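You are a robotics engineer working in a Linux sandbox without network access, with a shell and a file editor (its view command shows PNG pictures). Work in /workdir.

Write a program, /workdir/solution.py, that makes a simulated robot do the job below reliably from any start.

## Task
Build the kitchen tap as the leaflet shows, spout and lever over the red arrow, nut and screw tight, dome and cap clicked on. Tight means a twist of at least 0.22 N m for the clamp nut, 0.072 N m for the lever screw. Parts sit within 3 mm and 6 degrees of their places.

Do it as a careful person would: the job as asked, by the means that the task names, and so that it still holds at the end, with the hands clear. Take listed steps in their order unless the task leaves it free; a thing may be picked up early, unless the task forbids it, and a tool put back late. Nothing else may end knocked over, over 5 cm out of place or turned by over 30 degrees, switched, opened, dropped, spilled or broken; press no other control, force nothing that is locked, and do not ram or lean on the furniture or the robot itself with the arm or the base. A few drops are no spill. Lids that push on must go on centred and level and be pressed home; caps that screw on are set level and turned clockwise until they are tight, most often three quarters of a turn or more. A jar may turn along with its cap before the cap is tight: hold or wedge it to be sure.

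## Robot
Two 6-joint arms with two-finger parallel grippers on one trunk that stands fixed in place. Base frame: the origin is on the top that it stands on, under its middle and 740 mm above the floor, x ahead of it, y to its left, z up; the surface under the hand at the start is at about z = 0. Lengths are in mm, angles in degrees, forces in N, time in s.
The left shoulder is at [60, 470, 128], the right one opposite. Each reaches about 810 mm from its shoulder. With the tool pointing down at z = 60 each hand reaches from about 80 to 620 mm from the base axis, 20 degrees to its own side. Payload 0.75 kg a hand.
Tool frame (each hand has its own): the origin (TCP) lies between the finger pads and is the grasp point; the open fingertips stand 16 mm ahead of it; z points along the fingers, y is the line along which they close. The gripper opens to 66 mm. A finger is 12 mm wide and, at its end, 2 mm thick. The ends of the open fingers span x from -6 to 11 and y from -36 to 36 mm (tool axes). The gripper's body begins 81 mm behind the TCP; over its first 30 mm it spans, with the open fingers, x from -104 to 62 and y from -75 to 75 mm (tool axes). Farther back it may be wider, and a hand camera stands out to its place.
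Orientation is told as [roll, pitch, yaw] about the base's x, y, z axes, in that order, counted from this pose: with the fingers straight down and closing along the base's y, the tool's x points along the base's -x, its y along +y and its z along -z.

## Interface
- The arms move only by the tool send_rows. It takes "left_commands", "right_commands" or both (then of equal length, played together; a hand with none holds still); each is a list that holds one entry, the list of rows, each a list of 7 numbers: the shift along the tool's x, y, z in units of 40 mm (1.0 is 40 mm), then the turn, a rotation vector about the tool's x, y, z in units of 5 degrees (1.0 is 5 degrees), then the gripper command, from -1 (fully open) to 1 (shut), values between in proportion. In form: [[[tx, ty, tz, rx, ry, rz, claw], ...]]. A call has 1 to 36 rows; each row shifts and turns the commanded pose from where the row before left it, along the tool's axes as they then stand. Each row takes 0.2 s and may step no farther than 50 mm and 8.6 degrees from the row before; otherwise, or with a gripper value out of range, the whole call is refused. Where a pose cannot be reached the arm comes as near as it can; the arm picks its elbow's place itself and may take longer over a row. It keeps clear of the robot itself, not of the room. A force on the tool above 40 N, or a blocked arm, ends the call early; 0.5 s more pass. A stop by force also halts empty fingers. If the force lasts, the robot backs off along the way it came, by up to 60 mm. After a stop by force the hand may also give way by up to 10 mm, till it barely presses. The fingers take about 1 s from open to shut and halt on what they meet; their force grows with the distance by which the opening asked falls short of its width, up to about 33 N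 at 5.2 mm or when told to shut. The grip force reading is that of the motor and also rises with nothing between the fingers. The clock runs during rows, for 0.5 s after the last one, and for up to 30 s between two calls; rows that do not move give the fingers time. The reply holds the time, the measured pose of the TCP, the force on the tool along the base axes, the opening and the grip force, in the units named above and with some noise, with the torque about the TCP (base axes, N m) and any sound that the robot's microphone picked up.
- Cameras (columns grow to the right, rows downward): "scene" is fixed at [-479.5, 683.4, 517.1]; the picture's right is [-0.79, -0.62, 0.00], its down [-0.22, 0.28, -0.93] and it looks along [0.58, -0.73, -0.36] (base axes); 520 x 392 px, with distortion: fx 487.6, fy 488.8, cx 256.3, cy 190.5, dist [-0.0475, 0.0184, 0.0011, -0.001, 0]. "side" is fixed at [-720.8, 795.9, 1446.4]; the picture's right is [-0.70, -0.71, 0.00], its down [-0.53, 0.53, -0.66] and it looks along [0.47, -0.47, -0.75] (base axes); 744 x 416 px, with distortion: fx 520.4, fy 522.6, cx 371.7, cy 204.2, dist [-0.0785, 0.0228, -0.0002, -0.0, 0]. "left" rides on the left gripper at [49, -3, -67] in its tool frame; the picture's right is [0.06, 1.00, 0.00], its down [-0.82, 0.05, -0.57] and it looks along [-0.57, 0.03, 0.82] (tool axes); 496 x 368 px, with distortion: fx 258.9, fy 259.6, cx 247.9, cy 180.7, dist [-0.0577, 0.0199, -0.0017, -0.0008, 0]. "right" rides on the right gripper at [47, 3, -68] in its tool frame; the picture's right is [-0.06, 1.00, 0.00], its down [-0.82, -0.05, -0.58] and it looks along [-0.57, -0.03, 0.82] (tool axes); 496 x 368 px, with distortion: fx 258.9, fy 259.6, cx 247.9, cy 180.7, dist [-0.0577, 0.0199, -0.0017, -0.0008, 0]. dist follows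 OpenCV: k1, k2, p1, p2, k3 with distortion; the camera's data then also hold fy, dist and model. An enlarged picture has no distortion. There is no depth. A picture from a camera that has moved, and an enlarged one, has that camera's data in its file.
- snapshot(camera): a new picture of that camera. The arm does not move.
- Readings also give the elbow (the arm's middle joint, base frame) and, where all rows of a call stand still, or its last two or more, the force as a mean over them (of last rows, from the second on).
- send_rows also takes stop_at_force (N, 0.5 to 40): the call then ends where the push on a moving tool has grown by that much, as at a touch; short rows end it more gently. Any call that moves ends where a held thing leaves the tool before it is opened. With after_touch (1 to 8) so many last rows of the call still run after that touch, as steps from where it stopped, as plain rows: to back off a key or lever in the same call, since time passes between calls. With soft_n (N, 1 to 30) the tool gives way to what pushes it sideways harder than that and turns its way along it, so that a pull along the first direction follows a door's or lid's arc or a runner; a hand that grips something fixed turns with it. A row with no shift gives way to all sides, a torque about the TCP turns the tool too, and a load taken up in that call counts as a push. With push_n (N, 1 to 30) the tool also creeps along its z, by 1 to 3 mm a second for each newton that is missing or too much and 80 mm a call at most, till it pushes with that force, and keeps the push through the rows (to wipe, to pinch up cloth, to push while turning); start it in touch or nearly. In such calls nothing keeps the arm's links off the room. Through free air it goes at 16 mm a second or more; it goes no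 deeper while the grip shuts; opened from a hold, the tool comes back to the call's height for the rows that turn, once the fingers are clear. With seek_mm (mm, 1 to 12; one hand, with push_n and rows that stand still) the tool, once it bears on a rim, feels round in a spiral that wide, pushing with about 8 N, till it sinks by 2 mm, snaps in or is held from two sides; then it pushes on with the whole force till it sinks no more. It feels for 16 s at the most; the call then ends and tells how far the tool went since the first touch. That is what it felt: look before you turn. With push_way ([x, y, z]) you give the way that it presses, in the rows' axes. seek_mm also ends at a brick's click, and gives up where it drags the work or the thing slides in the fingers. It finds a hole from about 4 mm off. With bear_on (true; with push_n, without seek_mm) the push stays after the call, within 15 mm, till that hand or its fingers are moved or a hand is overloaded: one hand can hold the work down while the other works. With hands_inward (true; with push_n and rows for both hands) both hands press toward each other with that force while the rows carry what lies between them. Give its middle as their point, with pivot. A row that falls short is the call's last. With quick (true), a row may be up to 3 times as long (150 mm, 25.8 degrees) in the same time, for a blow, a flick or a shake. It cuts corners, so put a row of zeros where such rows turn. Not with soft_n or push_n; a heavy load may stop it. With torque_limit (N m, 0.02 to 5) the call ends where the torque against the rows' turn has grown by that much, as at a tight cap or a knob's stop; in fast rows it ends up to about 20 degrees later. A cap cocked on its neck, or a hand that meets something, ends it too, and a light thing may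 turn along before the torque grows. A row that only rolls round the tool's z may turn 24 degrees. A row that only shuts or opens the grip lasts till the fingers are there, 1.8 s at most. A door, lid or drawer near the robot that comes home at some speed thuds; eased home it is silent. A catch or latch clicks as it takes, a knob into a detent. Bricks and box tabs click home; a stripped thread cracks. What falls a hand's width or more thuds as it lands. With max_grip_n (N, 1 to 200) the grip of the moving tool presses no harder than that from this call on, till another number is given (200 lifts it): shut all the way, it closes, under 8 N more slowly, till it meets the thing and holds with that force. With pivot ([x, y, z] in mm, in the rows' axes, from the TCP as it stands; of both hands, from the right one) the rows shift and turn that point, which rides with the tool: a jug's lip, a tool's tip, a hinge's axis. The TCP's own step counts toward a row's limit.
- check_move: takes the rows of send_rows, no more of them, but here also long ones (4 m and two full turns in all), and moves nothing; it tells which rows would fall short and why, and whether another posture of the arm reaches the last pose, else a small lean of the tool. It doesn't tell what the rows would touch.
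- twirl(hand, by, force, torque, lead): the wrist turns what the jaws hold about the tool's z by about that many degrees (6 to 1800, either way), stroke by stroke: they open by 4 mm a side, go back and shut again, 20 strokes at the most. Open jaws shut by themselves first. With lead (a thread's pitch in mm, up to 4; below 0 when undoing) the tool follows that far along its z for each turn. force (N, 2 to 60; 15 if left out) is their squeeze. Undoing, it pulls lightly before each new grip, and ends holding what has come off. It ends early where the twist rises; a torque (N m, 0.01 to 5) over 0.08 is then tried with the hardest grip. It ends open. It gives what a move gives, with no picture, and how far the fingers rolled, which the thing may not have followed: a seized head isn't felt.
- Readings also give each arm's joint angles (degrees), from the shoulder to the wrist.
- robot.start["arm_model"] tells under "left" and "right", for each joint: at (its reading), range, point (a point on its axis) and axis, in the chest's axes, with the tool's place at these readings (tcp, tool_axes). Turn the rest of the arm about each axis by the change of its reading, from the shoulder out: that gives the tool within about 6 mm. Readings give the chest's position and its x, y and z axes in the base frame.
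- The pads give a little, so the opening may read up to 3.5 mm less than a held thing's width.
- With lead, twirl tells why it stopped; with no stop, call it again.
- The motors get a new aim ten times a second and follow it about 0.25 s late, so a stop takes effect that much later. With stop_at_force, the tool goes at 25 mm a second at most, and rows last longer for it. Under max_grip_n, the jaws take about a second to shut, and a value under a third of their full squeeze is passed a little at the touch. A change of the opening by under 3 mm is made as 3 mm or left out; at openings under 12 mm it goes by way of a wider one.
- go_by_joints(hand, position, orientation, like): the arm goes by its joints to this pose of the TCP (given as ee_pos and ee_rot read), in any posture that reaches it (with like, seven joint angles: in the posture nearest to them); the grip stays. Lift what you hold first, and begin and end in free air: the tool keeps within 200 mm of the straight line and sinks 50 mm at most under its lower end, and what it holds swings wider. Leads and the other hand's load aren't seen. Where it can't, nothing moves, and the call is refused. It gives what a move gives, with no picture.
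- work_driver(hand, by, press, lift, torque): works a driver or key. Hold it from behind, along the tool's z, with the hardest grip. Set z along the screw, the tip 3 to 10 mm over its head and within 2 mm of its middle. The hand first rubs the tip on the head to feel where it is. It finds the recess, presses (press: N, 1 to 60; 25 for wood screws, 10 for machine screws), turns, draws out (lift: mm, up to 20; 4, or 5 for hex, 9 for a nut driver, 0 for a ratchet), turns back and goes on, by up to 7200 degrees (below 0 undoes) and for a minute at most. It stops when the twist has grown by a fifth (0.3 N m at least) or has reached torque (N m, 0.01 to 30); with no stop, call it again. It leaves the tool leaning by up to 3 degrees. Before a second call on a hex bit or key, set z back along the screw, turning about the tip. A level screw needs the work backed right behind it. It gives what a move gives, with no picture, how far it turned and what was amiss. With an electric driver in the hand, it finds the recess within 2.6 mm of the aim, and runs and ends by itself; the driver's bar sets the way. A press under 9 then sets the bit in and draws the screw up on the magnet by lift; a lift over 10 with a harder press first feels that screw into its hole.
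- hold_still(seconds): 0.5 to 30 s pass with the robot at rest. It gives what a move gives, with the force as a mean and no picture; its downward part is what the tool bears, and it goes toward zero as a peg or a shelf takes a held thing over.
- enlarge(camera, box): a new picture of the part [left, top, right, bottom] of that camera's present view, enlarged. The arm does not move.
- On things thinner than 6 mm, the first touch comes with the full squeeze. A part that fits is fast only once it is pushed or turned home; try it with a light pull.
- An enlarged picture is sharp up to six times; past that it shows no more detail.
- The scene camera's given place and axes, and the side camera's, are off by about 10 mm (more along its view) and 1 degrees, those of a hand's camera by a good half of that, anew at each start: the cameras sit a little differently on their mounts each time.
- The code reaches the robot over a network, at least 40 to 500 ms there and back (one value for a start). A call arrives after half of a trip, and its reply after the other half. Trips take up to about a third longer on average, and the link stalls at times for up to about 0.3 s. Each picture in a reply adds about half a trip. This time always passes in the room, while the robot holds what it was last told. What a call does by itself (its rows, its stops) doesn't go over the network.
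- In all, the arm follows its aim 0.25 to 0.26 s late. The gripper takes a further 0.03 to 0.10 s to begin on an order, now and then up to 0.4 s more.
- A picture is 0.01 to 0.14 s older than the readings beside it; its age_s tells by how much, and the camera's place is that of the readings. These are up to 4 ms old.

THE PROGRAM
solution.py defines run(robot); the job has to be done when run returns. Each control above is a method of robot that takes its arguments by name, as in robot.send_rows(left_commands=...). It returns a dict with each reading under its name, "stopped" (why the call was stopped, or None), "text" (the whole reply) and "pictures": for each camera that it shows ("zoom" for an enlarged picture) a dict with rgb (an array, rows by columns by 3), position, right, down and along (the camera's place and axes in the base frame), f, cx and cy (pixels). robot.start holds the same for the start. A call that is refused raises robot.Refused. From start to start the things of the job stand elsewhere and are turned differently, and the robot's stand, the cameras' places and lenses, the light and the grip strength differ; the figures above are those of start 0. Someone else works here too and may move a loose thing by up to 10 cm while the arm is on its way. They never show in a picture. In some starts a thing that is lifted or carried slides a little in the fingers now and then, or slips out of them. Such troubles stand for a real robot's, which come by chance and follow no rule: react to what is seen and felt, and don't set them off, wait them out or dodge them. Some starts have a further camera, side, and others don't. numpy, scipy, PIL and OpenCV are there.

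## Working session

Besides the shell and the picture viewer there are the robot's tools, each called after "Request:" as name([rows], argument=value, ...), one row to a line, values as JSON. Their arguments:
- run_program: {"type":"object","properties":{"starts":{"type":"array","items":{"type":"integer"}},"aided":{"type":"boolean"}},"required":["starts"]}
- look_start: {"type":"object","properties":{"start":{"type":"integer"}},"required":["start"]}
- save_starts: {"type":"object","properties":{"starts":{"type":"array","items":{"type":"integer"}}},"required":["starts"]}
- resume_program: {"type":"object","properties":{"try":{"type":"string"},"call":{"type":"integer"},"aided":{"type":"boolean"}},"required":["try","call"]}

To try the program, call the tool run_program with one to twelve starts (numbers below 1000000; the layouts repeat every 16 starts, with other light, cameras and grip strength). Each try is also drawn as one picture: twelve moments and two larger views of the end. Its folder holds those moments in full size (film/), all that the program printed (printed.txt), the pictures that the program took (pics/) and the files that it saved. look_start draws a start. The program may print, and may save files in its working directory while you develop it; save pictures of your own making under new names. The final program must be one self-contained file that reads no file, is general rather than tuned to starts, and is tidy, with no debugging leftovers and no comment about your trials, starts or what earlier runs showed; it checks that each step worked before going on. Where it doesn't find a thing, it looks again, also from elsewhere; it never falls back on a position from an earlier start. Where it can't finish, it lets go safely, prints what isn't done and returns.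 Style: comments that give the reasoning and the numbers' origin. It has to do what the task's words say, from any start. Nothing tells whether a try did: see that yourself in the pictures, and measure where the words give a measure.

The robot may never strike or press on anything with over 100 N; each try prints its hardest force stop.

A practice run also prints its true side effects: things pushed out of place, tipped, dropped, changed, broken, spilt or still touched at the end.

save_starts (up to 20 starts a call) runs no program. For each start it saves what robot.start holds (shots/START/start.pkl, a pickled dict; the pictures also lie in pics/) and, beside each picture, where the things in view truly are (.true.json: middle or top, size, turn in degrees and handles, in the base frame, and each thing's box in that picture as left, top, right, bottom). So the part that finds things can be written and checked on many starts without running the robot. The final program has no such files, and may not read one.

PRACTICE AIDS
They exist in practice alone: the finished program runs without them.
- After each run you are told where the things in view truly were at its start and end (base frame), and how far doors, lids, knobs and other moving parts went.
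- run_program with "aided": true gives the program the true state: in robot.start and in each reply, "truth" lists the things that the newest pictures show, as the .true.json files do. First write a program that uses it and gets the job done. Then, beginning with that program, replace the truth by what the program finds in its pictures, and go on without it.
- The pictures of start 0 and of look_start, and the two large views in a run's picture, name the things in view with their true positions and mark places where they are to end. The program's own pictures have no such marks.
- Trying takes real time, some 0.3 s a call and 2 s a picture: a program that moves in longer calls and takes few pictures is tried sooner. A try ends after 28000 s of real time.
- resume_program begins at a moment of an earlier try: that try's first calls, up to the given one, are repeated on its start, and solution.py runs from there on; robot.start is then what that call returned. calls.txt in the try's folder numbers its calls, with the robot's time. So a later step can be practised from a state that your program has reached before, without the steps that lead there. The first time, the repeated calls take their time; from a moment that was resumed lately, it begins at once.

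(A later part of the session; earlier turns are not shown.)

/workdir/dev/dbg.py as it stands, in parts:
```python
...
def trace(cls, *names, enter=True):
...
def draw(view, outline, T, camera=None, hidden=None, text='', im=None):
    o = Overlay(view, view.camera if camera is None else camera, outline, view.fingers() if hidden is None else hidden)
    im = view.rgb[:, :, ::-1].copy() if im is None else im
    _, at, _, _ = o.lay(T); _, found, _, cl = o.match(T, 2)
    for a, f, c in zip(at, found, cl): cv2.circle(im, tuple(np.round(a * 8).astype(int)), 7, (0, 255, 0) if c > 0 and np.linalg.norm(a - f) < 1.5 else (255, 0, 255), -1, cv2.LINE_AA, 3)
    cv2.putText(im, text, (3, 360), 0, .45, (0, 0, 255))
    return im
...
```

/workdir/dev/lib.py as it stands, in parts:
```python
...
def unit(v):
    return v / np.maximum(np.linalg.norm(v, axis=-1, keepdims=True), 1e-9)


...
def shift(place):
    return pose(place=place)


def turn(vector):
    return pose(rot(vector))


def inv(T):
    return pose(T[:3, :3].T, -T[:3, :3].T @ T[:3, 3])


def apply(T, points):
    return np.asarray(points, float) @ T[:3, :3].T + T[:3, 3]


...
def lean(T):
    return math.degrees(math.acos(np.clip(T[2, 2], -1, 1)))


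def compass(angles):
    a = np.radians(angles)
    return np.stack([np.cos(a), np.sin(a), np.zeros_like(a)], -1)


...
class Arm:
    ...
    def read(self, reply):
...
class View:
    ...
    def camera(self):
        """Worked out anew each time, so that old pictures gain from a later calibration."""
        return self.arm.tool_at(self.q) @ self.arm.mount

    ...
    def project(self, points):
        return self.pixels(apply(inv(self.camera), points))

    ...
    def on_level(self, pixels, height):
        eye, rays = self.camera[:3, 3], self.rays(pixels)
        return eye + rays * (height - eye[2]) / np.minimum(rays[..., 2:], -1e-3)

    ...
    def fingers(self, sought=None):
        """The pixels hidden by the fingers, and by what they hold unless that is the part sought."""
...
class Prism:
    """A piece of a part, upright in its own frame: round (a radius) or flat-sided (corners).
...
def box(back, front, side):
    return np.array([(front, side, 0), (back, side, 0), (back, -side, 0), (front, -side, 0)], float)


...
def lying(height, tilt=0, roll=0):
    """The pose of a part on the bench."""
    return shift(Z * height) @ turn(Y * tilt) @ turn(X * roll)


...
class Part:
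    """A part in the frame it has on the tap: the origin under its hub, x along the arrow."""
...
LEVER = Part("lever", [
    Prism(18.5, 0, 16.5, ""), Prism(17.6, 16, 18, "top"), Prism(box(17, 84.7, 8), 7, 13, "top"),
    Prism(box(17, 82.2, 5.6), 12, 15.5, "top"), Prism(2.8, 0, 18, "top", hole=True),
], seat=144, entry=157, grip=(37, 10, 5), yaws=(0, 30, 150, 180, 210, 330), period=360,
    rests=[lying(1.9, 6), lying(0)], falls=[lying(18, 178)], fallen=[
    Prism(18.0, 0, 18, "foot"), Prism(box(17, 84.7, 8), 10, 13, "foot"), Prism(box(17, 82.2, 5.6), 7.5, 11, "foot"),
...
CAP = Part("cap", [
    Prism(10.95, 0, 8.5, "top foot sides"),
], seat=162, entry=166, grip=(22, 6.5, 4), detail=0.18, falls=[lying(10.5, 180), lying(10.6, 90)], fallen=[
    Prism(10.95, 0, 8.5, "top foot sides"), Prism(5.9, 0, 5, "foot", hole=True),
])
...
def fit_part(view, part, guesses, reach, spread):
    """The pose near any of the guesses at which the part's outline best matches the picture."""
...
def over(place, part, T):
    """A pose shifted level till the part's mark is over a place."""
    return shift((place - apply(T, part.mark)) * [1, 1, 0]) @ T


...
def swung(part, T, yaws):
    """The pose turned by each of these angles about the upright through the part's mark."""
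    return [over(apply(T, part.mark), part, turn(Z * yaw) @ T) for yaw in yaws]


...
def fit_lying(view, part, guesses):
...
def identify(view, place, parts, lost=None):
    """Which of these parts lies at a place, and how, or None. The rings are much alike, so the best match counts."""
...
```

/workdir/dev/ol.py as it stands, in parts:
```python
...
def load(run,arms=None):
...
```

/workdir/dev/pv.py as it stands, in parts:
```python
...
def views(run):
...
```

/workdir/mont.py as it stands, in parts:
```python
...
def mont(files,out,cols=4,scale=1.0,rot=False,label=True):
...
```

```bash
cd /workdir && cat src/40_vision.py; cat dev/x8.py dev/x9.py dev/x5.py
```

```text
# ---------------------------------------------------------------- fitting outlines to pictures

# An edge is told by a step in one mix of red, green and blue, which is higher inside the thing.
# Chrome takes any colour, so there a step of any kind counts.
ANY = np.zeros(3)
RED = np.array([1.0, -1.0, 0.0])
YELLOW = np.array([0.5, 0.5, -1.0])
PALE = np.array([0.7, 0.3, 0.0])
DARK = np.array([0.0, -0.4, -0.6])
BLUE = np.array([-1.0, -0.3, 0.8])
DIRECTIONS = 12  # edge directions told apart in coarse searches


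class View:
    """One undistorted picture of a hand camera, with the joint angles at which it was taken."""

    def __init__(self, arm, picture):
        self.arm, self.q, self.width = arm, arm.joints_of(picture), arm.width
        self.part, self.held = arm.part, arm.held
        self.rgb = np.ascontiguousarray(picture["rgb"])
        self.f, self.centre = picture["f"], np.array([picture["cx"], picture["cy"]])
        self.size = np.array(self.rgb.shape[1::-1])

    @property
    def camera(self):
        """Worked out anew each time, so that old pictures gain from a later calibration."""
        return self.arm.tool_at(self.q) @ self.arm.mount

    def pixels(self, in_camera):
        return self.centre + self.f * in_camera[..., :2] / np.maximum(in_camera[..., 2:], 1.0)

    def project(self, points):
        return self.pixels(apply(inv(self.camera), points))

    def rays(self, pixels):
        flat = (np.asarray(pixels, float) - self.centre) / self.f
        return unit(np.concatenate([flat, np.ones_like(flat[..., :1])], -1) @ self.camera[:3, :3].T)

    def on_level(self, pixels, height):
        eye, rays = self.camera[:3, 3], self.rays(pixels)
        return eye + rays * (height - eye[2]) / np.minimum(rays[..., 2:], -1e-3)

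    def shows(self, pixels, border=3):
        return ((pixels > border) & (pixels < self.size - 1 - border)).all(-1)

    def reduced(self, point, scale):
        """The same view shrunk, if need be, till a pixel is so many mm at that point."""
        factor = np.linalg.norm(point - self.camera[:3, 3]) / (self.f * scale)
        if factor > 0.9:
            return self
        small = copy.copy(self)
        small.rgb = cv2.resize(self.rgb, None, fx=factor, fy=factor, interpolation=cv2.INTER_AREA)
        small.f, small.centre = self.f * factor, (self.centre + 0.5) * factor - 0.5
        small.size = np.array(small.rgb.shape[1::-1])
        return small

    def smooth(self):
        return cv2.GaussianBlur(self.rgb.astype(np.float32), (0, 0), 0.8)

    def mask_of(self, solids):
        """The pixels covered by convex solids, each given by points in the camera's frame."""
        mask = np.zeros(self.rgb.shape[:2], np.uint8)
        for solid in solids:
            corners = np.clip(self.pixels(solid), -5000, 5000)
            cv2.fillConvexPoly(mask, cv2.convexHull(np.round(corners).astype(np.int32)), 1)
        return mask

    def fingers(self, sought=None):
        """The pixels hidden by the fingers, and by what they hold unless that is the part sought."""
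        solids = finger_solids(self.width)
        if self.part and self.part is not sought:
            solids += [apply(self.held, solid) for solid in self.part.solids]
        mask = self.mask_of([apply(inv(self.arm.mount), solid) for solid in solids])
        return cv2.dilate(mask, np.ones((7, 7), np.uint8))


class Outline:
    """Points along a thing's visible edges: place, direction, outward side and kind of edge."""

    def __init__(self):
        self.rows = np.zeros((0, 4, 3))

    def add(self, points, along, outward, mix):
        self.rows = np.concatenate([self.rows, np.stack(np.broadcast_arrays(points, along, outward, mix), 1)])

    def line(self, a, b, outward, mix, count):
        a, b = np.asarray(a, float), np.asarray(b, float)
        self.add(a + (b - a) * np.linspace(0.12, 0.88, count)[:, None], unit(b - a), outward, mix)

    def circle(self, radius, height, mix, angles, outward=1):
        spokes = compass(angles)
        self.add(spokes * radius + Z * height, compass(angles + 90), spokes * outward, mix)

    def flanks(self, radius, low, high, eye, mix, count):
        """The two lines along which an upright cylinder turns away from the eye."""
        distance = math.hypot(*eye[:2])
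        if distance > 1.5 * radius:
            spread = math.degrees(math.acos(radius / distance))
            for spoke in compass(swing(Z, X, eye) + np.array([spread, -spread])):
                self.line(spoke * radius + Z * low, spoke * radius + Z * high, spoke, mix, count)

    def keep(self, which):
        self.rows = self.rows[which]
        return self

    @property
    def points(self):
        return self.rows[:, 0]


class Overlay:
    """An outline laid over one picture."""

    def __init__(self, view, camera, outline, hidden):
        self.view, self.to_camera, self.outline, self.hidden = view, inv(camera), outline, hidden
        self.image = view.smooth()
        self.slopes = np.stack([cv2.Sobel(self.image, cv2.CV_32F, *d, ksize=3) / 8 for d in ((1, 0), (0, 1))])
        # Most of any picture is plain, so the median slope is the camera's grain.
        self.grain = max(0.8, float(np.median(np.linalg.norm(self.slopes[0, ::3, ::3], axis=-1))))

    def lay(self, T):
        """Model points in sight, their pixels, outward normals in the picture and colour mixes."""
        relative = self.to_camera @ T
        points, along, outward, mix = self.outline(inv(relative)[:3, 3]).rows.transpose(1, 0, 2)
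        at, ahead, outside = (self.view.pixels(apply(relative, points + 0.1 * d)) for d in (0, along, outward))
        normals = unit(ahead - at)[:, ::-1] * [1, -1]
        normals *= np.where(((outside - at) * normals).sum(1, keepdims=True) < 0, -1, 1)
        seen = self.view.shows(at)
        columns, rows = np.round(at[seen]).astype(int).T
        seen[seen] = self.hidden[rows, columns] == 0
        return points[seen], at[seen], normals[seen], mix[seen]

    def edge_maps(self):
        """For each direction, how clearly (0 to 1) each pixel lies on an edge of that direction."""
        return edge_maps(self.slopes, self.grain) * (self.hidden == 0)

    def slide(self, T, reach):
        """The best place for the outline within reach (mm) across the line of sight, and its score."""
        points, at, normals, _ = self.lay(T)
        if len(at) < 12:
            return T, -np.inf
        scale = apply(self.to_camera @ T, points.mean(0))[2] / self.view.f
        span = int(min(reach / scale, 150)) + 1
        votes = np.zeros((2 * span + 1, 2 * span + 1), np.float32)
        for corner, direction in zip(np.round(at).astype(int) - span, direction_of(normals)):
            (left, top), (right, bottom) = np.maximum(corner, 0), np.minimum(corner + 2 * span + 1, self.view.size)
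            votes[top - corner[1]:bottom - corner[1], left - corner[0]:right - corner[0]] += \
                self.edge_maps[direction, top:bottom, left:right]
        _, score, _, best = cv2.minMaxLoc(votes)
        return shift((np.array(best) - span) * scale @ self.to_camera[:2, :3]) @ T, score - len(at) / 4

    def match(self, T, reach):
        """For each model point, the likeliest edge within reach (pixels) along its normal."""
        points, at, normals, mix = self.lay(T)
        if not len(at):
            return points, at, normals, np.zeros(0)
        steps = np.arange(-reach - 3.5, reach + 3.6, 0.5)
        lines, aside = at[:, None] + normals[:, None] * steps[:, None], normals[:, None, ::-1] * [1.4, -1.4]
        colours = np.mean([cv2.remap(self.image, (lines + k * aside).astype(np.float32), None, cv2.INTER_LINEAR,
                                     borderMode=cv2.BORDER_REPLICATE) for k in (-1, 0, 1)], 0)  # evens out a thread
        fall = colours[:, :-2] - colours[:, 2:]
        rise = np.where(mix.any(1)[:, None], 1.5 * np.einsum("nsc,nc->ns", fall, mix), np.linalg.norm(fall, axis=2))
        before, here, after, steps = rise[:, 4:-6], rise[:, 5:-5], rise[:, 6:-4], steps[6:-6]
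        sharp = here - np.minimum(rise[:, :-10], rise[:, 10:]).clip(0)  # a shadow's slope goes on to both sides
        clarity = np.where((here >= before) & (here > after) & (sharp > 2.5 * self.grain) & (sharp > 0.3 * here),
                           sharp / (np.abs(sharp) + 8 * self.grain), 0)
        pick = np.arange(len(at)), (clarity * np.exp(-0.5 * (steps / reach) ** 2)).argmax(1)
        between = 0.25 * (before[pick] - after[pick]) / np.minimum(before[pick] - 2 * here[pick] + after[pick], -1e-6)
        offsets = steps[pick[1]] + np.clip(between, -0.5, 0.5)
        return points, at + normals * offsets[:, None], normals, clarity[pick]


def direction_of(normals):
    return np.round(np.arctan2(normals[..., 1], normals[..., 0]) / np.pi * DIRECTIONS).astype(int) % DIRECTIONS


def edge_maps(slopes, grain):
    xx, xy, yy = ((slopes[i] * slopes[j]).sum(-1) for i, j in ((0, 0), (0, 1), (1, 1)))
    energy = xx + yy + 1e-6
    # Dividing by the strongest slope nearby keeps a glaring edge as thin as a faint one.
    clarity = np.sqrt(energy / (cv2.dilate(energy, np.ones((5, 5), np.uint8)) + (5 * grain) ** 2))
    maps = []
    for c, s, _ in compass(np.arange(DIRECTIONS) * 180 / DIRECTIONS).tolist():
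        maps.append(clarity * ((c * c * xx + 2 * c * s * xy + s * s * yy) / energy) ** 4)
    return np.array(maps)


Fit = collections.namedtuple("Fit", "pose share count information")


def refine(overlays, T, expected, spread, reaches=(4, 3, 2, 1.5)):
    """Move a pose until its outline lies on the pictures' edges.

    spread tells how far (degrees about, mm along the bench's axes) it may be from the expected one.
    The result's share is the part of the outline in sight that found an edge.
    """
    def varied(six):
        return pose(rot(six[:3]) @ expected[:3, :3], expected[:3, 3] + six[3:])

    def misses(moved):
        return np.concatenate([((o.view.pixels(apply(o.to_camera @ moved, points)) - found) * normals).sum(1)
                               for o, (points, found, normals, _) in zip(overlays, matches)])

    x, prior = np.r_[rotvec(T @ inv(expected)), (T - expected)[:3, 3]], np.diag(1 / np.square(spread))
    for reach in reaches:
        matches = [overlay.match(varied(x), reach) for overlay in overlays]
        clarity = np.concatenate([match[3] for match in matches])
        if len(clarity) < 12:
            return Fit(T, 0.0, 0, np.zeros((6, 6)))
        for _ in range(3):
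            miss, slope = jacobian(lambda six: misses(varied(six)), x)
            weights = clarity / (1 + (miss / (0.3 * reach)) ** 2)
            x = x - np.linalg.solve(slope.T * weights @ slope + prior, slope.T @ (weights * miss) + prior @ x)
    T = varied(x)
    miss, slope = jacobian(lambda six: misses(T @ from_six(six)), np.zeros(6))
    hits = (np.abs(miss) < 1.0) & (clarity > 0)
    return Fit(T, hits.mean(), int(hits.sum()), slope[hits].T @ slope[hits])
trace(Job, 'roll_over', 'any_place')
def main(robot):
    c = Job(robot)
    c.persist(c.get_bearings, tries=2); c.persist(c.survey, tries=3)
    c.persist(c.calibrate, c.fitter, (170, 200), (-30, -12, 6, 24), 4)
    for part in (CAP, DOME, LEVER, CARTRIDGE, SPOUT):
        def drop():
            c.need(part); T, room = c.places[part], c.room(part)
            arm, grip = next(((arm, g) for arm in c.nearest(T[:3, 3]) for g in c.grips(arm, part, T, room, False)), (None, None))
            if arm is None: raise Trouble('no grip')
            c.take(arm, part, grip); room = c.room()
            goal = next(g for s in c.free_spots(arm, room, room) for g in c.ways_to(arm, part, arm.held, shift(s + Z * 130), 10, 0, room))
            c.travel(arm, arm.solve(goal @ inv(arm.held)))
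            q = arm.solve(shift(Y * 40) @ arm.tool)
            arm.part, arm.opening = None, FULL_OPENING
            arm.send([arm.hoist(q)] if q is not None else [], 28, rest=4)
            c.last_seen[part] = arm.tool[:3, 3]
            robot.snapshot(camera='scene'); D.views.append(dict(side='scene', clock=D.clock))
            log('DROP', part.name, 'from', r1(arm.tool[:3, 3]), tr(part), f'#{D.calls}')
        def again():
            for _ in range(5):
                c.need(part)
                if not part.toppled(c.places[part]): return
                c.bring(part)
            raise Trouble('still toppled')
        for _ in range(2):
            c.try_to(drop, tries=3); tilt = tr(part)[2]
            c.try_to(again, tries=4)
            robot.snapshot(camera='scene'); D.views.append(dict(side='scene', clock=D.clock))
            log('RIGHTED', part.name, tilt, tr(part), short(c.places.get(part)))
            if tilt > 45 or D.clock > 1500: break
    log('FINAL', c.faults)
trace(Job, 'roll_over', 'any_place')
def main(robot):
    global ROLL
    c = resumed(robot); c.bench_top = np.ones(BENCH_SIZE // 5, bool); c.bench_top[115:] = False
    part = [p for p in PARTS if p not in c.places][0]; c.first_seen = {p: np.eye(4) for p in PARTS}; c.last_seen[part] = np.array(tr(part)[0])
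    def once():
        c.need(part)
        if part.toppled(c.places[part]): c.bring(part)
    for ROLL in range(4):
        c.try_to(once, tries=2)
        robot.snapshot(camera='scene'); D.views.append(dict(side='scene', clock=D.clock))
        log('RIGHTED', part.name, ROLL, tr(part), short(c.places.get(part)))
        if tr(part)[2] < 20: break
trace(Job, 'inspect', 'search', 'survey', 'relook', 'point', 'bearing', 'put_aside', 'clear_away', 'map_bench', 'stand_back')
D.quiet = 0
_log = log
def log(*a):
    if not (D.quiet and str(a[0]).startswith('fit v')): _log(*a)
_bo, _fl, _wh, _id = best_of, fit_lying, with_heading, identify
def fit_lying(*a):
    D.quiet += 1
    try: return _fl(*a)
    finally: D.quiet -= 1
def best_of(view, fits):
    D.quiet += 1
    try: p, f = _bo(view, fits)
    finally: D.quiet -= 1
    D.views[view.index]['fits'] = [(p.name, f.pose, f.share, f.count)]
    log(f'BEST v{view.index}', p.name, short(f), 'mark', r1(apply(f.pose, p.mark)), 'true', tr(p), [(q.name[:4], round(float(g.share), 2)) for q, g in sorted(fits, key=lambda i: -i[1].share)[:3]])
    return p, f
def with_heading(view, part, T):
    D.quiet += 1
    try: r = _wh(view, part, T)
    finally: D.quiet -= 1
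    if part.period == 360: log('heading', short(r))
    return r
_lg = Job.let_go
def let_go(c, arm, *a):
    if D.truth and arm.part in (SCREW, CAP) and arm.tool[2, 3] > 100: arm.look([apply(c.stand, Z * 168)], 22); log('pic', len(D.views) - 1, tr(arm.part))
    _lg(c, arm, *a)
Job.let_go = let_go
_st = Job.straddle
def straddle(c, part, T):
    _st(c, part, T)
    if D.truth and part is SCREW: c.fitter.look([c.home(part)[:3, 3] + Z * 5], 25); log('pic', len(D.views) - 1, tr(part))
Job.straddle = straddle
def main(robot):
    real_run(robot); log('FINAL', [tr(p) for p in (SPOUT, LEVER, SCREW, CAP)], {p.name: round(float(t), 3) for p, t in D.cell.twists.items()}, D.cell.faults)
```

```bash
cd /workdir && export OMP_NUM_THREADS=1; cat > dev/t23.py <<'E'
from pv import *
exec(open('/workdir/dev/aid.py').read().split('def refresh')[0])
BORE = Part("bore", [Prism(10.95, 0, 8.5, ""), Prism(5.9, 0, 5, "foot", hole=True)], 162, 166, (22,6.5,4), detail=0.18)
CAP.fallen=CAP
import re
ims=[]
def test(run, idx):
    S,vs=views('runs/'+run)
    for i in idx:
        v=vs[i]; t=[getattr(w,'truth',{}).get('lever cap') for w in vs[i::-1]]; t=next(x for x in t if x)
        place=np.r_[np.array(t['centre'])[:2]-(0,0),0]
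        f=[f for f in getattr(v,'fits',[]) if f[0]=='cap']
        if f: place=f[0][1][:3,3]*[1,1,0]
        else: place=v.on_level(v.size/2,5)*[1,1,0]
        CAP.falls=[lying(10.6,90)]
        r=identify(v,place,[CAP],CAP)
        if r is None: print(run,i,'none'); continue
        T=r[1]
        eye=unit(apply(inv(T),v.camera[:3,3]))
        facing=T if eye[2]<0 else T@lying(8.5,180)
        b=fit_part(v,BORE,[facing],1.5,[1,1,1,1,1,1])
        print(run,i,'lean',round(lean(T)),'z',round(T[2,3],1),'cos',round(eye[2],2),'bore',round(b.share,2),b.count, 'true', t.get('tilt'), np.round(t['centre']))
for run,idx in [('026_start2',[97,98,99]),('026_start4',[97,98,99]),('026_start7',[101,102,103]),('026_start9',[104,105,106]),('026_start12',[101,102,103]),('034_start113',[176,182,183,189,190,191,192,193])]:
    test(run,idx)
for d in sorted(glob.glob('runs/034_*'))+sorted(glob.glob('runs/027_*')):
    if d.endswith('116'): continue
    idx=[int(m) for m in re.findall(r'BEST v(\d+) cap Fit\([^)]*s0\.[6-9]',open(d+'/trace.txt').read())]
    test(d[5:],idx[:6])
E
python3 dev/t23.py 2>&1 | cut -c1-110
```

```text
026_start2 97 lean 0 z 0.8 cos 1.0 bore 1.0 24 true 180 [ 420. -297.    5.]
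026_start2 98 lean 0 z 3.2 cos 0.98 bore 1.0 24 true 180 [ 420. -297.    5.]
026_start2 99 lean 0 z 3.3 cos 0.92 bore 0.83 20 true 180 [ 420. -297.    5.]
026_start4 97 lean 0 z 0.6 cos 1.0 bore 0.67 16 true 180 [420. -34.   5.]
026_start4 98 lean 0 z 3.3 cos 0.99 bore 0.83 20 true 180 [420. -34.   5.]
026_start4 99 lean 0 z 3.1 cos 0.93 bore 0.71 17 true 180 [420. -34.   5.]
026_start7 101 lean 0 z 0.7 cos 1.0 bore 0.58 14 true 180 [393. -30.   5.]
026_start7 102 lean 0 z 3.6 cos 0.99 bore 1.0 24 true 180 [393. -30.   5.]
026_start7 103 lean 0 z 3.2 cos 0.93 bore 0.92 22 true 180 [393. -30.   5.]
026_start9 104 lean 0 z 2.9 cos 1.0 bore 0.92 22 true 180 [506. -50.   5.]
026_start9 105 none
026_start9 106 none
026_start12 101 lean 0 z 0.8 cos 1.0 bore 0.92 22 true 180 [ 276. -151.    5.]
026_start12 102 lean 0 z 3.4 cos 0.98 bore 1.0 24 true 180 [ 276. -151.    5.]
026_start12 103 lean 1 z 3.1 cos 0.93 bore 1.0 24 true 180 [ 276. -151.    5.]
034_start113 176 lean 0 z 2.3 cos 0.96 bore 0.17 4 true 0 [158.  -3.   5.]
034_start113 182 lean 0 z 2.8 cos 1.0 bore 0.21 5 true 0 [191. -56.   5.]
034_start113 183 lean 0 z -1.7 cos 0.59 bore 0.29 7 true 0 [191. -56.   5.]
034_start113 189 lean 91 z 8.9 cos -0.0 bore 1.0 24 true 90 [156.   0.  11.]
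034_start113 190 lean 90 z 9.7 cos -0.69 bore 0.71 17 true 90 [156.   0.  11.]
034_start113 191 lean 90 z 10.3 cos 0.15 bore 0.5 12 true 90 [156.   0.  11.]
034_start113 192 lean 90 z 9.6 cos -0.67 bore 0.71 17 true 90 [156.   0.  11.]
034_start113 193 lean 90 z 10.5 cos 0.15 bore 0.46 11 true 90 [156.   0.  11.]
034_start110 90 lean 0 z 2.2 cos 1.0 bore 0.0 0 true 0 [402. -53.   5.]
034_start111 83 lean 0 z -0.4 cos 1.0 bore 0.38 9 true 0 [ 219. -428.    5.]
034_start111 178 lean 0 z -2.4 cos 0.95 bore 0.12 3 true 0 [ 219. -428.    5.]
034_start111 181 lean 0 z -0.3 cos 0.96 bore 0.04 1 true 0 [144.  -2.   5.]
034_start112 81 lean 0 z 1.1 cos 1.0 bore 0.04 1 true 0 [ 241. -255.    5.]
034_start112 196 lean 0 z -0.3 cos 0.97 bore 0.0 0 true 0 [ 241. -255.    5.]
034_start112 199 lean 0 z 2.1 cos 0.97 bore 0.0 0 true 0 [127. -71.   5.]
034_start113 80 lean 0 z -0.3 cos 1.0 bore 0.04 1 true 0 [319. -86.   5.]
034_start113 173 lean 0 z -0.2 cos 0.96 bore 0.17 4 true 0 [319. -86.   5.]
034_start113 176 lean 0 z 2.3 cos 0.96 bore 0.17 4 true 0 [158.  -3.   5.]
034_start113 182 lean 0 z 2.8 cos 1.0 bore 0.21 5 true 0 [191. -56.   5.]
034_start113 183 lean 0 z -1.7 cos 0.59 bore 0.29 7 true 0 [191. -56.   5.]
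034_start113 189 lean 91 z 8.9 cos -0.0 bore 1.0 24 true 90 [156.   0.  11.]
034_start114 83 lean 0 z 2.6 cos 1.0 bore 0.08 2 true 0 [ 455. -282.    5.]
034_start114 199 lean 0 z 2.2 cos 0.99 bore 0.0 0 true 0 [ 455. -282.    5.]
034_start114 202 lean 0 z -0.2 cos 0.95 bore 0.0 0 true 0 [160.  -2.   5.]
034_start114 208 lean 0 z -0.3 cos 1.0 bore 0.04 1 true 0 [ 97. -46.   5.]
034_start114 209 lean 0 z -0.2 cos 0.95 bore 0.04 1 true 0 [ 97. -46.   5.]
034_start115 79 lean 0 z 2.6 cos 1.0 bore 0.25 6 true 0 [173. -32.   5.]
034_start115 176 lean 0 z -0.5 cos 0.97 bore 0.04 1 true 0 [173. -32.   5.]
034_start117 83 lean 0 z 2.1 cos 1.0 bore 0.08 2 true 0 [ 204. -339.    5.]
034_start117 191 lean 0 z -0.3 cos 0.94 bore 0.17 4 true 0 [ 204. -339.    5.]
034_start117 194 lean 0 z -0.3 cos 0.96 bore 0.08 2 true 0 [159.  -3.   5.]
034_start118 103 lean 0 z 0.3 cos 0.96 bore 0.04 1 true 0 [330. 178.   5.]
034_start118 181 lean 0 z 2.6 cos 0.95 bore 0.0 0 true 0 [196.  20.   5.]
034_start119 79 lean 0 z 2.2 cos 1.0 bore 0.0 0 true 0 [399. -21.   5.]
034_start119 186 lean 0 z 2.3 cos 0.97 bore 0.0 0 true 0 [399. -21.   5.]
027_start0 81 lean 0 z -0.2 cos 1.0 bore 0.12 3 true 0 [ 241. -255.    5.]
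027_start0 99 lean 0 z -0.2 cos 0.96 bore 0.17 4 true 0 [ 241. -255.    5.]
027_start0 107 none
027_start0 111 lean 0 z -0.2 cos 0.99 bore 0.25 6 true 0 [195. -39.   5.]
027_start0 119 lean 0 z -0.2 cos 1.0 bore 0.04 1 true 0 [ 46. -81.   5.]
027_start0 319 none
027_start10 79 lean 0 z 2.4 cos 1.0 bore 0.04 1 true 0 [ 357. -112.    5.]
027_start10 94 lean 0 z -0.3 cos 0.97 bore 0.08 2 true 0 [ 357. -112.    5.]
027_start10 102 lean 86 z 14.8 cos -0.0 bore 1.0 24 true 90 [236.   5.  11.]
027_start12 82 lean 0 z 2.0 cos 1.0 bore 0.04 1 true 0 [ 345. -255.    5.]
027_start12 104 lean 1 z 1.9 cos 0.76 bore 1.0 24 true 180 [150.  28.   5.]
027_start12 110 lean 90 z 10.5 cos -0.0 bore 1.0 24 true 90 [148.  41.  11.]
027_start12 111 lean 90 z 10.8 cos -0.65 bore 0.83 20 true 90 [148.  41.  11.]
027_start12 118 lean 0 z 1.7 cos 0.74 bore 0.92 22 true 180 [146.  45.   5.]
027_start12 125 none
027_start13 83 lean 0 z 2.2 cos 1.0 bore 0.0 0 true 0 [ 224. -369.    5.]
027_start13 93 lean 0 z -2.2 cos 0.95 bore 0.0 0 true 0 [ 224. -369.    5.]
027_start13 101 lean 89 z 12.0 cos 0.04 bore 1.0 24 true 90 [89. 39. 11.]
027_start13 102 lean 90 z 10.7 cos -0.51 bore 0.12 3 true 90 [89. 39. 11.]
027_start13 280 lean 90 z 14.5 cos -0.02 bore 0.92 22 true 0 [278. 161.   5.]
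027_start13 307 lean 6 z 5.4 cos 1.0 bore 0.04 1 true 0 [278. 161.   5.]
027_start2 97 lean 0 z -0.3 cos 0.98 bore 0.0 0 true 0 [ 455. -282.    5.]
027_start2 105 lean 0 z -0.3 cos 1.0 bore 0.08 2 true 0 [140.   9.   5.]
027_start2 107 lean 0 z -0.7 cos 0.96 bore 0.0 0 true 0 [140.   9.   5.]
027_start2 114 lean 0 z -0.4 cos 0.95 bore 0.12 3 true 0 [172. -68.   5.]
027_start2 122 none
027_start2 129 none
027_start4 83 lean 0 z -0.3 cos 1.0 bore 0.08 2 true 0 [ 369. -105.    5.]
027_start4 93 lean 0 z -0.5 cos 0.96 bore 0.12 3 true 0 [ 369. -105.    5.]
027_start4 103 lean 90 z 10.0 cos -0.02 bore 0.83 20 true 90 [192. -21.  11.]
027_start4 104 lean 90 z 8.8 cos -0.1 bore 0.42 10 true 90 [192. -21.  11.]
027_start7 79 lean 0 z 3.0 cos 1.0 bore 0.21 5 true 0 [399. -21.   5.]
027_start7 93 lean 0 z -0.5 cos 0.98 bore 0.21 5 true 0 [399. -21.   5.]
027_start7 101 lean 0 z 2.6 cos 1.0 bore 0.04 1 true 0 [146.  68.   5.]
027_start7 111 lean 90 z 10.5 cos 0.04 bore 1.0 24 true 90 [130. 108.  11.]
027_start7 112 lean 90 z 10.7 cos -0.82 bore 0.08 2 true 90 [130. 108.  11.]
027_start9 80 lean 0 z 0.1 cos 1.0 bore 0.25 6 true 0 [493. -64.   5.]
027_start9 93 lean 0 z -0.2 cos 0.91 bore 0.25 6 true 0 [493. -64.   5.]
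027_start9 108 lean 90 z 10.6 cos 0.0 bore 0.0 0 true 90 [226. 208.  11.]
027_start9 109 lean 90 z 10.8 cos -0.54 bore 0.17 4 true 90 [226. 208.  11.]
027_start9 484 none
027_start9 485 none
```

```bash
cd /workdir && export OMP_NUM_THREADS=1; cat > dev/t24.py <<'E'
from pv import *
import re
A=LEVER.fallen
B=Part("lever",[Prism(18.0, 0, 18, "top foot"), Prism(box(17, 84.7, 8), 7.5, 15, "top foot"),
    Prism(2.8, 13, 18, "foot", hole=True), Prism(box(-5.2, 5.2, 5.2), 0, 13, "foot", hole=True)],144,157,(37,10,5))
C=Part("lever",[Prism(18.0, 0, 17.5, "top foot"), Prism(box(17, 84.7, 8), 10, 13, "top foot"), Prism(box(17, 82.2, 5.6), 7.5, 15.5, "top foot"),
    Prism(2.8, 13, 18, "foot", hole=True), Prism(box(-5.2, 5.2, 5.2), 0, 13, "foot", hole=True)],144,157,(37,10,5))
D_=Part("lever",[Prism(18.0, 0, 17, "top foot"), Prism(box(17, 84.7, 8), 10, 13, "foot"), Prism(box(17, 82.2, 5.6), 7.5, 15.5, "top foot"),
    Prism(2.8, 13, 18, "foot", hole=True), Prism(box(-5.2, 5.2, 5.2), 0, 13, "foot", hole=True)],144,157,(37,10,5))
ims=[]
def fit_as(view, place, part, rests):
    return fit_lying(view, part, [T for rest in rests for T in swung(part, over(place, part, shift(place) @ rest), range(0,360,5))])
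for run,idx in [('026_start2',[126,127]),('026_start10',[119,120]),('026_start9',[124,125,126]),('034_start116',[153,154,320,321])]:
    S,vs=views('runs/'+run)
    for i in idx:
        v=vs[i]; t=next(x for x in [getattr(w,'truth',{}).get('tap lever') for w in vs[i::-1]] if x)
        place=v.on_level(v.size/2,18)*[1,1,0]
        if run.startswith('026'):
            place=np.r_[np.array(t['centre'])[:2],0]+33*compass(t['yaw'] if 'yaw' in t else t['turn'])
        for n,M in zip('ABCD',(A,B,C,D_)):
            LEVER.fallen=M
            fs=[fit_as(v,place,LEVER,r) for r in (LEVER.rests,[lying(18,178)],[lying(18,7,90)],[lying(18,7,-90)])]
            print(run,i,n,t.get('tilt'),[(round(float(f.share),2),f.count) for f in fs],flush=True)
            if n=='C':
                f=max(fs,key=worth); im=v.rgb[:,:,::-1].copy(); draw(v,M.outline,f.pose,hidden=v.fingers(),im=im); ims.append(cv2.resize(im,(496,368)))
    del vs
mont(ims,'v/a.png',4,0.9)
E
python3 dev/t24.py 2>&1 | cut -c1-130
```

```text
026_start2 126 A 178 [(0.75, 117), (0.84, 149), (0.53, 50), (0.42, 56)]
026_start2 126 B 178 [(0.75, 117), (0.77, 118), (0.39, 54), (0.43, 67)]
026_start2 126 C 178 [(0.75, 117), (0.79, 176), (0.42, 79), (0.36, 67)]
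026_start2 126 D 178 [(0.75, 117), (0.84, 149), (0.34, 55), (0.47, 76)]
026_start2 127 A 178 [(0.6, 93), (0.76, 135), (0.73, 49), (0.44, 58)]
026_start2 127 B 178 [(0.6, 93), (0.71, 120), (0.39, 55), (0.39, 61)]
026_start2 127 C 178 [(0.6, 93), (0.62, 133), (0.29, 54), (0.29, 58)]
026_start2 127 D 178 [(0.6, 93), (0.73, 140), (0.34, 53), (0.37, 65)]
026_start10 119 A 178 [(0.65, 100), (0.74, 131), (0.48, 47), (0.6, 43)]
026_start10 119 B 178 [(0.65, 100), (0.8, 129), (0.37, 52), (0.44, 62)]
026_start10 119 C 178 [(0.65, 100), (0.66, 155), (0.34, 57), (0.36, 67)]
026_start10 119 D 178 [(0.65, 100), (0.71, 135), (0.36, 58), (0.39, 62)]
026_start10 120 A 178 [(0.55, 86), (0.7, 124), (0.31, 42), (0.71, 48)]
026_start10 120 B 178 [(0.55, 86), (0.6, 99), (0.28, 44), (0.44, 62)]
026_start10 120 C 178 [(0.55, 86), (0.61, 129), (0.37, 75), (0.31, 58)]
026_start10 120 D 178 [(0.55, 86), (0.67, 129), (0.44, 77), (0.29, 45)]
026_start9 124 A 90 [(0.41, 64), (0.41, 72), (0.69, 67), (0.45, 43)]
026_start9 124 B 90 [(0.41, 64), (0.32, 50), (0.39, 61), (0.43, 53)]
026_start9 124 C 90 [(0.41, 64), (0.36, 81), (0.34, 57), (0.32, 55)]
026_start9 124 D 90 [(0.41, 64), (0.38, 72), (0.75, 106), (0.32, 51)]
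026_start9 125 A 90 [(0.45, 70), (0.42, 74), (0.63, 43), (0.32, 42)]
026_start9 125 B 90 [(0.45, 70), (0.36, 61), (0.66, 92), (0.46, 71)]
026_start9 125 C 90 [(0.45, 70), (0.38, 82), (0.3, 55), (0.37, 74)]
026_start9 125 D 90 [(0.45, 70), (0.39, 74), (0.59, 92), (0.33, 58)]
026_start9 126 A 90 [(0.53, 82), (0.4, 66), (0.43, 30), (0.46, 59)]
026_start9 126 B 90 [(0.53, 82), (0.36, 57), (0.33, 46), (0.34, 52)]
026_start9 126 C 90 [(0.53, 82), (0.35, 73), (0.34, 62), (0.39, 77)]
026_start9 126 D 90 [(0.53, 82), (0.38, 72), (0.53, 83), (0.29, 50)]
034_start116 153 A 90 [(0.41, 64), (0.37, 65), (0.47, 61), (0.38, 27)]
034_start116 153 B 90 [(0.41, 64), (0.31, 47), (0.4, 48), (0.35, 49)]
034_start116 153 C 90 [(0.41, 64), (0.32, 70), (0.43, 79), (0.38, 70)]
034_start116 153 D 90 [(0.41, 64), (0.4, 75), (0.53, 74), (0.43, 63)]
034_start116 154 A 90 [(0.34, 53), (0.33, 58), (0.34, 45), (0.74, 50)]
034_start116 154 B 90 [(0.34, 53), (0.33, 56), (0.5, 77), (0.45, 63)]
034_start116 154 C 90 [(0.34, 53), (0.37, 82), (0.46, 92), (0.44, 81)]
034_start116 154 D 90 [(0.34, 53), (0.34, 66), (0.5, 88), (0.51, 80)]
034_start116 320 A 90 [(0.4, 62), (0.37, 65), (0.41, 54), (0.28, 36)]
034_start116 320 B 90 [(0.4, 62), (0.35, 53), (0.43, 52), (0.5, 63)]
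034_start116 320 C 90 [(0.4, 62), (0.35, 74), (0.52, 87), (0.38, 70)]
034_start116 320 D 90 [(0.4, 62), (0.4, 74), (0.55, 79), (0.41, 65)]
034_start116 321 A 90 [(0.37, 57), (0.39, 67), (0.55, 72), (0.75, 51)]
034_start116 321 B 90 [(0.37, 57), (0.26, 45), (0.46, 71), (0.39, 54)]
034_start116 321 C 90 [(0.37, 57), (0.35, 74), (0.49, 98), (0.45, 83)]
034_start116 321 D 90 [(0.37, 57), (0.36, 70), (0.51, 90), (0.52, 81)]
```

View /workdir/v/a.png

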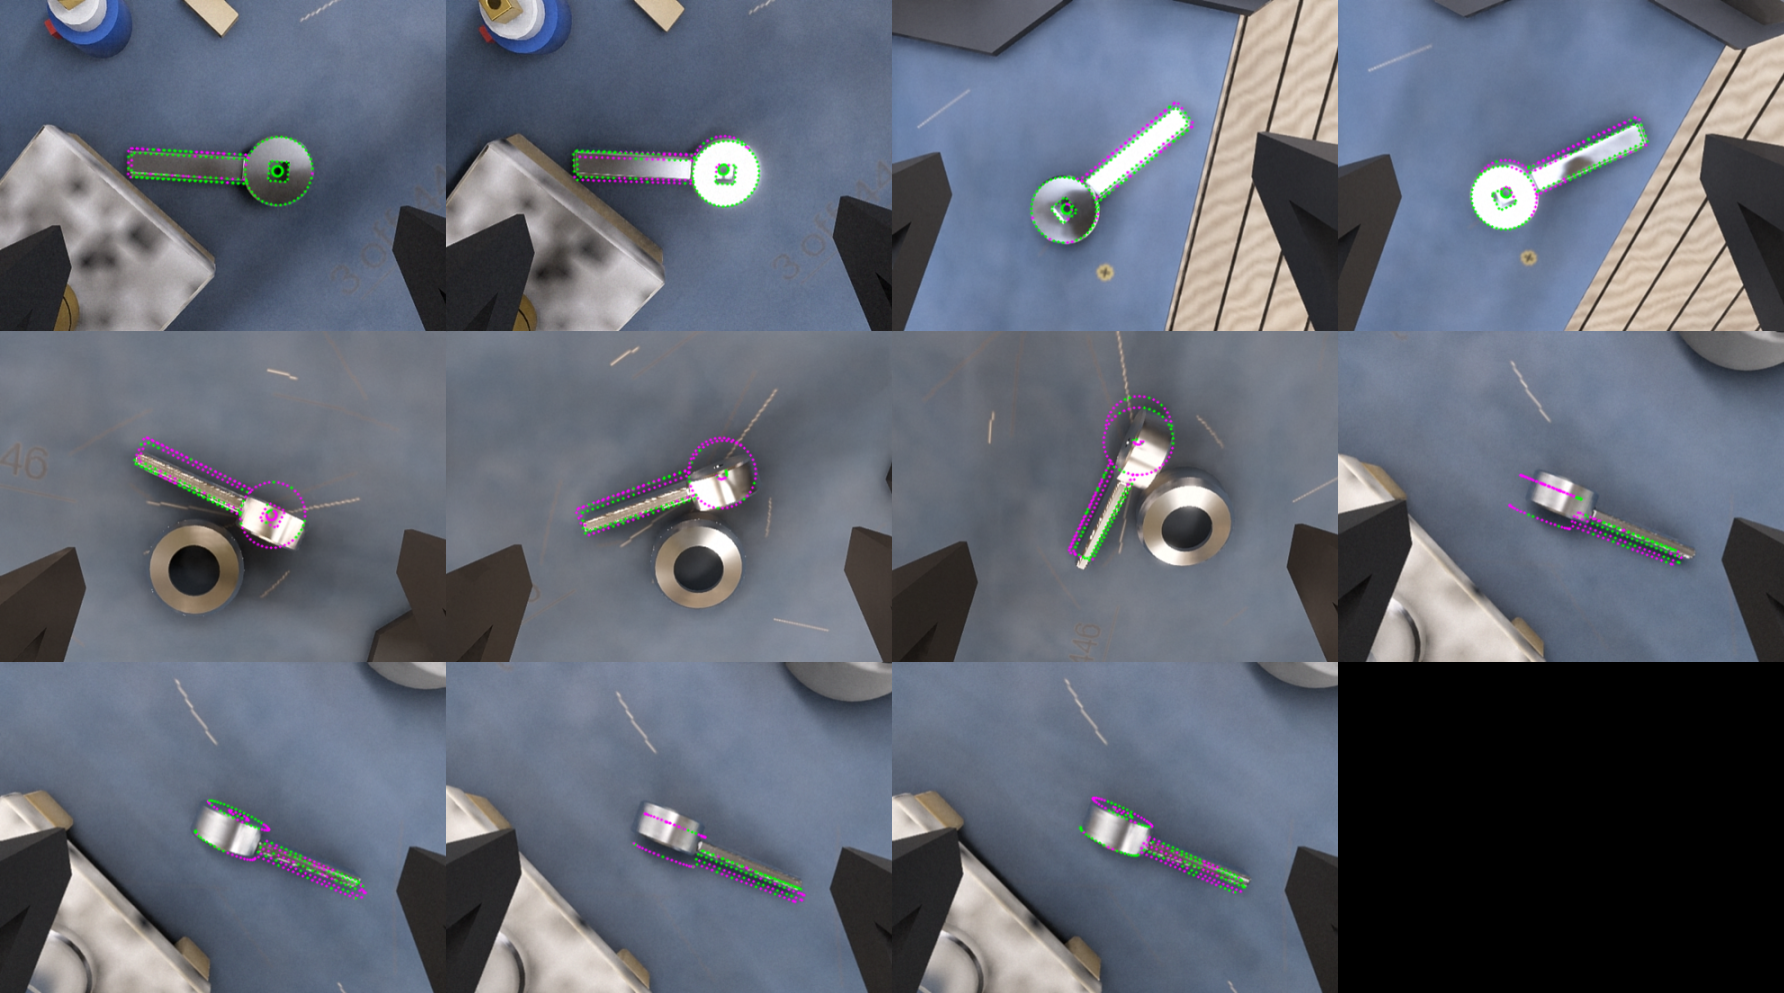

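```bash
cd /workdir && export OMP_NUM_THREADS=1; cat > dev/t24.py <<'E'
from pv import *
def plate(back,front,low,high,tilt=0): return Prism(box(back,front,(high-low)/2),0,0.1,"top",frame=turn(Y*-tilt)@shift(Z*(high+low)/2)@turn(X*90))
Ms=[Part("lever",[plate(-17,17,0,17.5),plate(19,84,lo,hi,t)],144,157,(37,10,5)) for lo,hi,t in ((7.5,15.5,0),(8,15,0),(8.5,14.5,0),(6.5,13.5,0))]
ims=[]
def fit_as(view, place, part, rests):
    return fit_lying(view, part, [T for rest in rests for T in swung(part, over(place, part, shift(place) @ rest), range(0,360,5))])
keep=[]
if not os.path.exists('/tmp/lev.pkl'):
  for run,idx in [('026_start2',[126]),('026_start10',[119]),('026_start9',[124,125,126]),('034_start116',[142,153,154,320,432,433])]:
    S,vs=views('runs/'+run)
    for i in idx:
        v=vs[i]; t=next(x for x in [getattr(w,'truth',{}).get('tap lever') for w in vs[i::-1]] if x)
        v.part=None; keep.append((run,i,v,t))
    del vs
  pickle.dump(keep,open('/tmp/lev.pkl','wb'))
for run,i,v,t in pickle.load(open('/tmp/lev.pkl','rb')):
        place=np.r_[np.array(t['centre'])[:2],0]+33*compass(t['yaw'] if 'yaw' in t else t['turn'])
        for n,M in zip('ABCD',Ms):
            LEVER.fallen=M
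            fs=[fit_as(v,place,LEVER,r) for r in (LEVER.rests,[lying(18,7,90)],[lying(18,7,-90)])]
            print(run,i,n,t.get('tilt'),[(round(float(f.share),2),f.count) for f in fs],flush=True)
            if n=='B' and t['tilt']==90:
                f=max(fs[1:],key=worth); im=v.rgb[:,:,::-1].copy(); draw(v,M.outline,f.pose,hidden=v.fingers(),im=im)
                c=np.round(v.project(np.array(t['centre'],float))).astype(int).clip((110,80),(386,288)); ims.append(cv2.resize(im[c[1]-80:c[1]+80,c[0]-110:c[0]+110],(496,368)))
mont(ims,'v/a.png',4,0.9)
E
python3 dev/t24.py 2>&1 | cut -c1-130
```

```text
026_start2 126 A 178 [(0.75, 117), (0.38, 31), (0.45, 37)]
026_start2 126 B 178 [(0.75, 117), (0.4, 33), (0.46, 38)]
026_start2 126 C 178 [(0.75, 117), (0.45, 37), (0.45, 37)]
026_start2 126 D 178 [(0.75, 117), (0.4, 33), (0.41, 34)]
026_start10 119 A 178 [(0.65, 100), (0.43, 35), (0.5, 41)]
026_start10 119 B 178 [(0.65, 100), (0.43, 35), (0.52, 43)]
026_start10 119 C 178 [(0.65, 100), (0.44, 36), (0.5, 41)]
026_start10 119 D 178 [(0.65, 100), (0.46, 38), (0.52, 43)]
026_start9 124 A 90 [(0.41, 64), (0.8, 66), (0.74, 61)]
026_start9 124 B 90 [(0.41, 64), (0.76, 62), (0.68, 56)]
026_start9 124 C 90 [(0.41, 64), (0.84, 69), (0.65, 53)]
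026_start9 124 D 90 [(0.41, 64), (0.78, 64), (0.6, 49)]
026_start9 125 A 90 [(0.45, 70), (0.63, 52), (0.6, 49)]
026_start9 125 B 90 [(0.45, 70), (0.67, 55), (0.63, 52)]
026_start9 125 C 90 [(0.45, 70), (0.78, 64), (0.67, 55)]
026_start9 125 D 90 [(0.45, 70), (0.66, 54), (0.63, 52)]
026_start9 126 A 90 [(0.53, 82), (0.59, 48), (0.49, 40)]
026_start9 126 B 90 [(0.53, 82), (0.59, 48), (0.45, 37)]
026_start9 126 C 90 [(0.53, 82), (0.61, 50), (0.56, 46)]
026_start9 126 D 90 [(0.53, 82), (0.57, 47), (0.6, 49)]
034_start116 142 A 0 [(0.68, 105), (0.44, 36), (0.44, 36)]
034_start116 142 B 0 [(0.68, 105), (0.43, 29), (0.43, 35)]
034_start116 142 C 0 [(0.68, 105), (0.39, 27), (0.38, 31)]
034_start116 142 D 0 [(0.68, 105), (0.36, 27), (0.46, 38)]
034_start116 153 A 90 [(0.39, 61), (0.74, 61), (0.59, 48)]
034_start116 153 B 90 [(0.39, 61), (0.68, 56), (0.48, 39)]
034_start116 153 C 90 [(0.39, 61), (0.79, 65), (0.46, 38)]
034_start116 153 D 90 [(0.39, 61), (0.65, 53), (0.51, 42)]
034_start116 154 A 90 [(0.37, 57), (0.62, 51), (0.51, 42)]
034_start116 154 B 90 [(0.37, 57), (0.59, 48), (0.46, 38)]
034_start116 154 C 90 [(0.37, 57), (0.54, 44), (0.51, 42)]
034_start116 154 D 90 [(0.37, 57), (0.7, 57), (0.51, 42)]
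034_start116 320 A 90 [(0.41, 63), (0.72, 59), (0.54, 44)]
034_start116 320 B 90 [(0.41, 63), (0.71, 58), (0.66, 54)]
034_start116 320 C 90 [(0.41, 63), (0.76, 62), (0.59, 48)]
034_start116 320 D 90 [(0.41, 63), (0.62, 51), (0.67, 55)]
034_start116 432 A 90 [(0.46, 71), (0.62, 51), (0.44, 36)]
034_start116 432 B 90 [(0.46, 71), (0.79, 65), (0.63, 52)]
034_start116 432 C 90 [(0.46, 71), (0.83, 68), (0.46, 38)]
034_start116 432 D 90 [(0.46, 71), (0.68, 56), (0.49, 40)]
034_start116 433 A 90 [(0.37, 58), (0.68, 56), (0.52, 43)]
034_start116 433 B 90 [(0.37, 58), (0.57, 47), (0.54, 44)]
034_start116 433 C 90 [(0.37, 58), (0.68, 56), (0.78, 64)]
034_start116 433 D 90 [(0.37, 58), (0.51, 42), (0.62, 51)]
```

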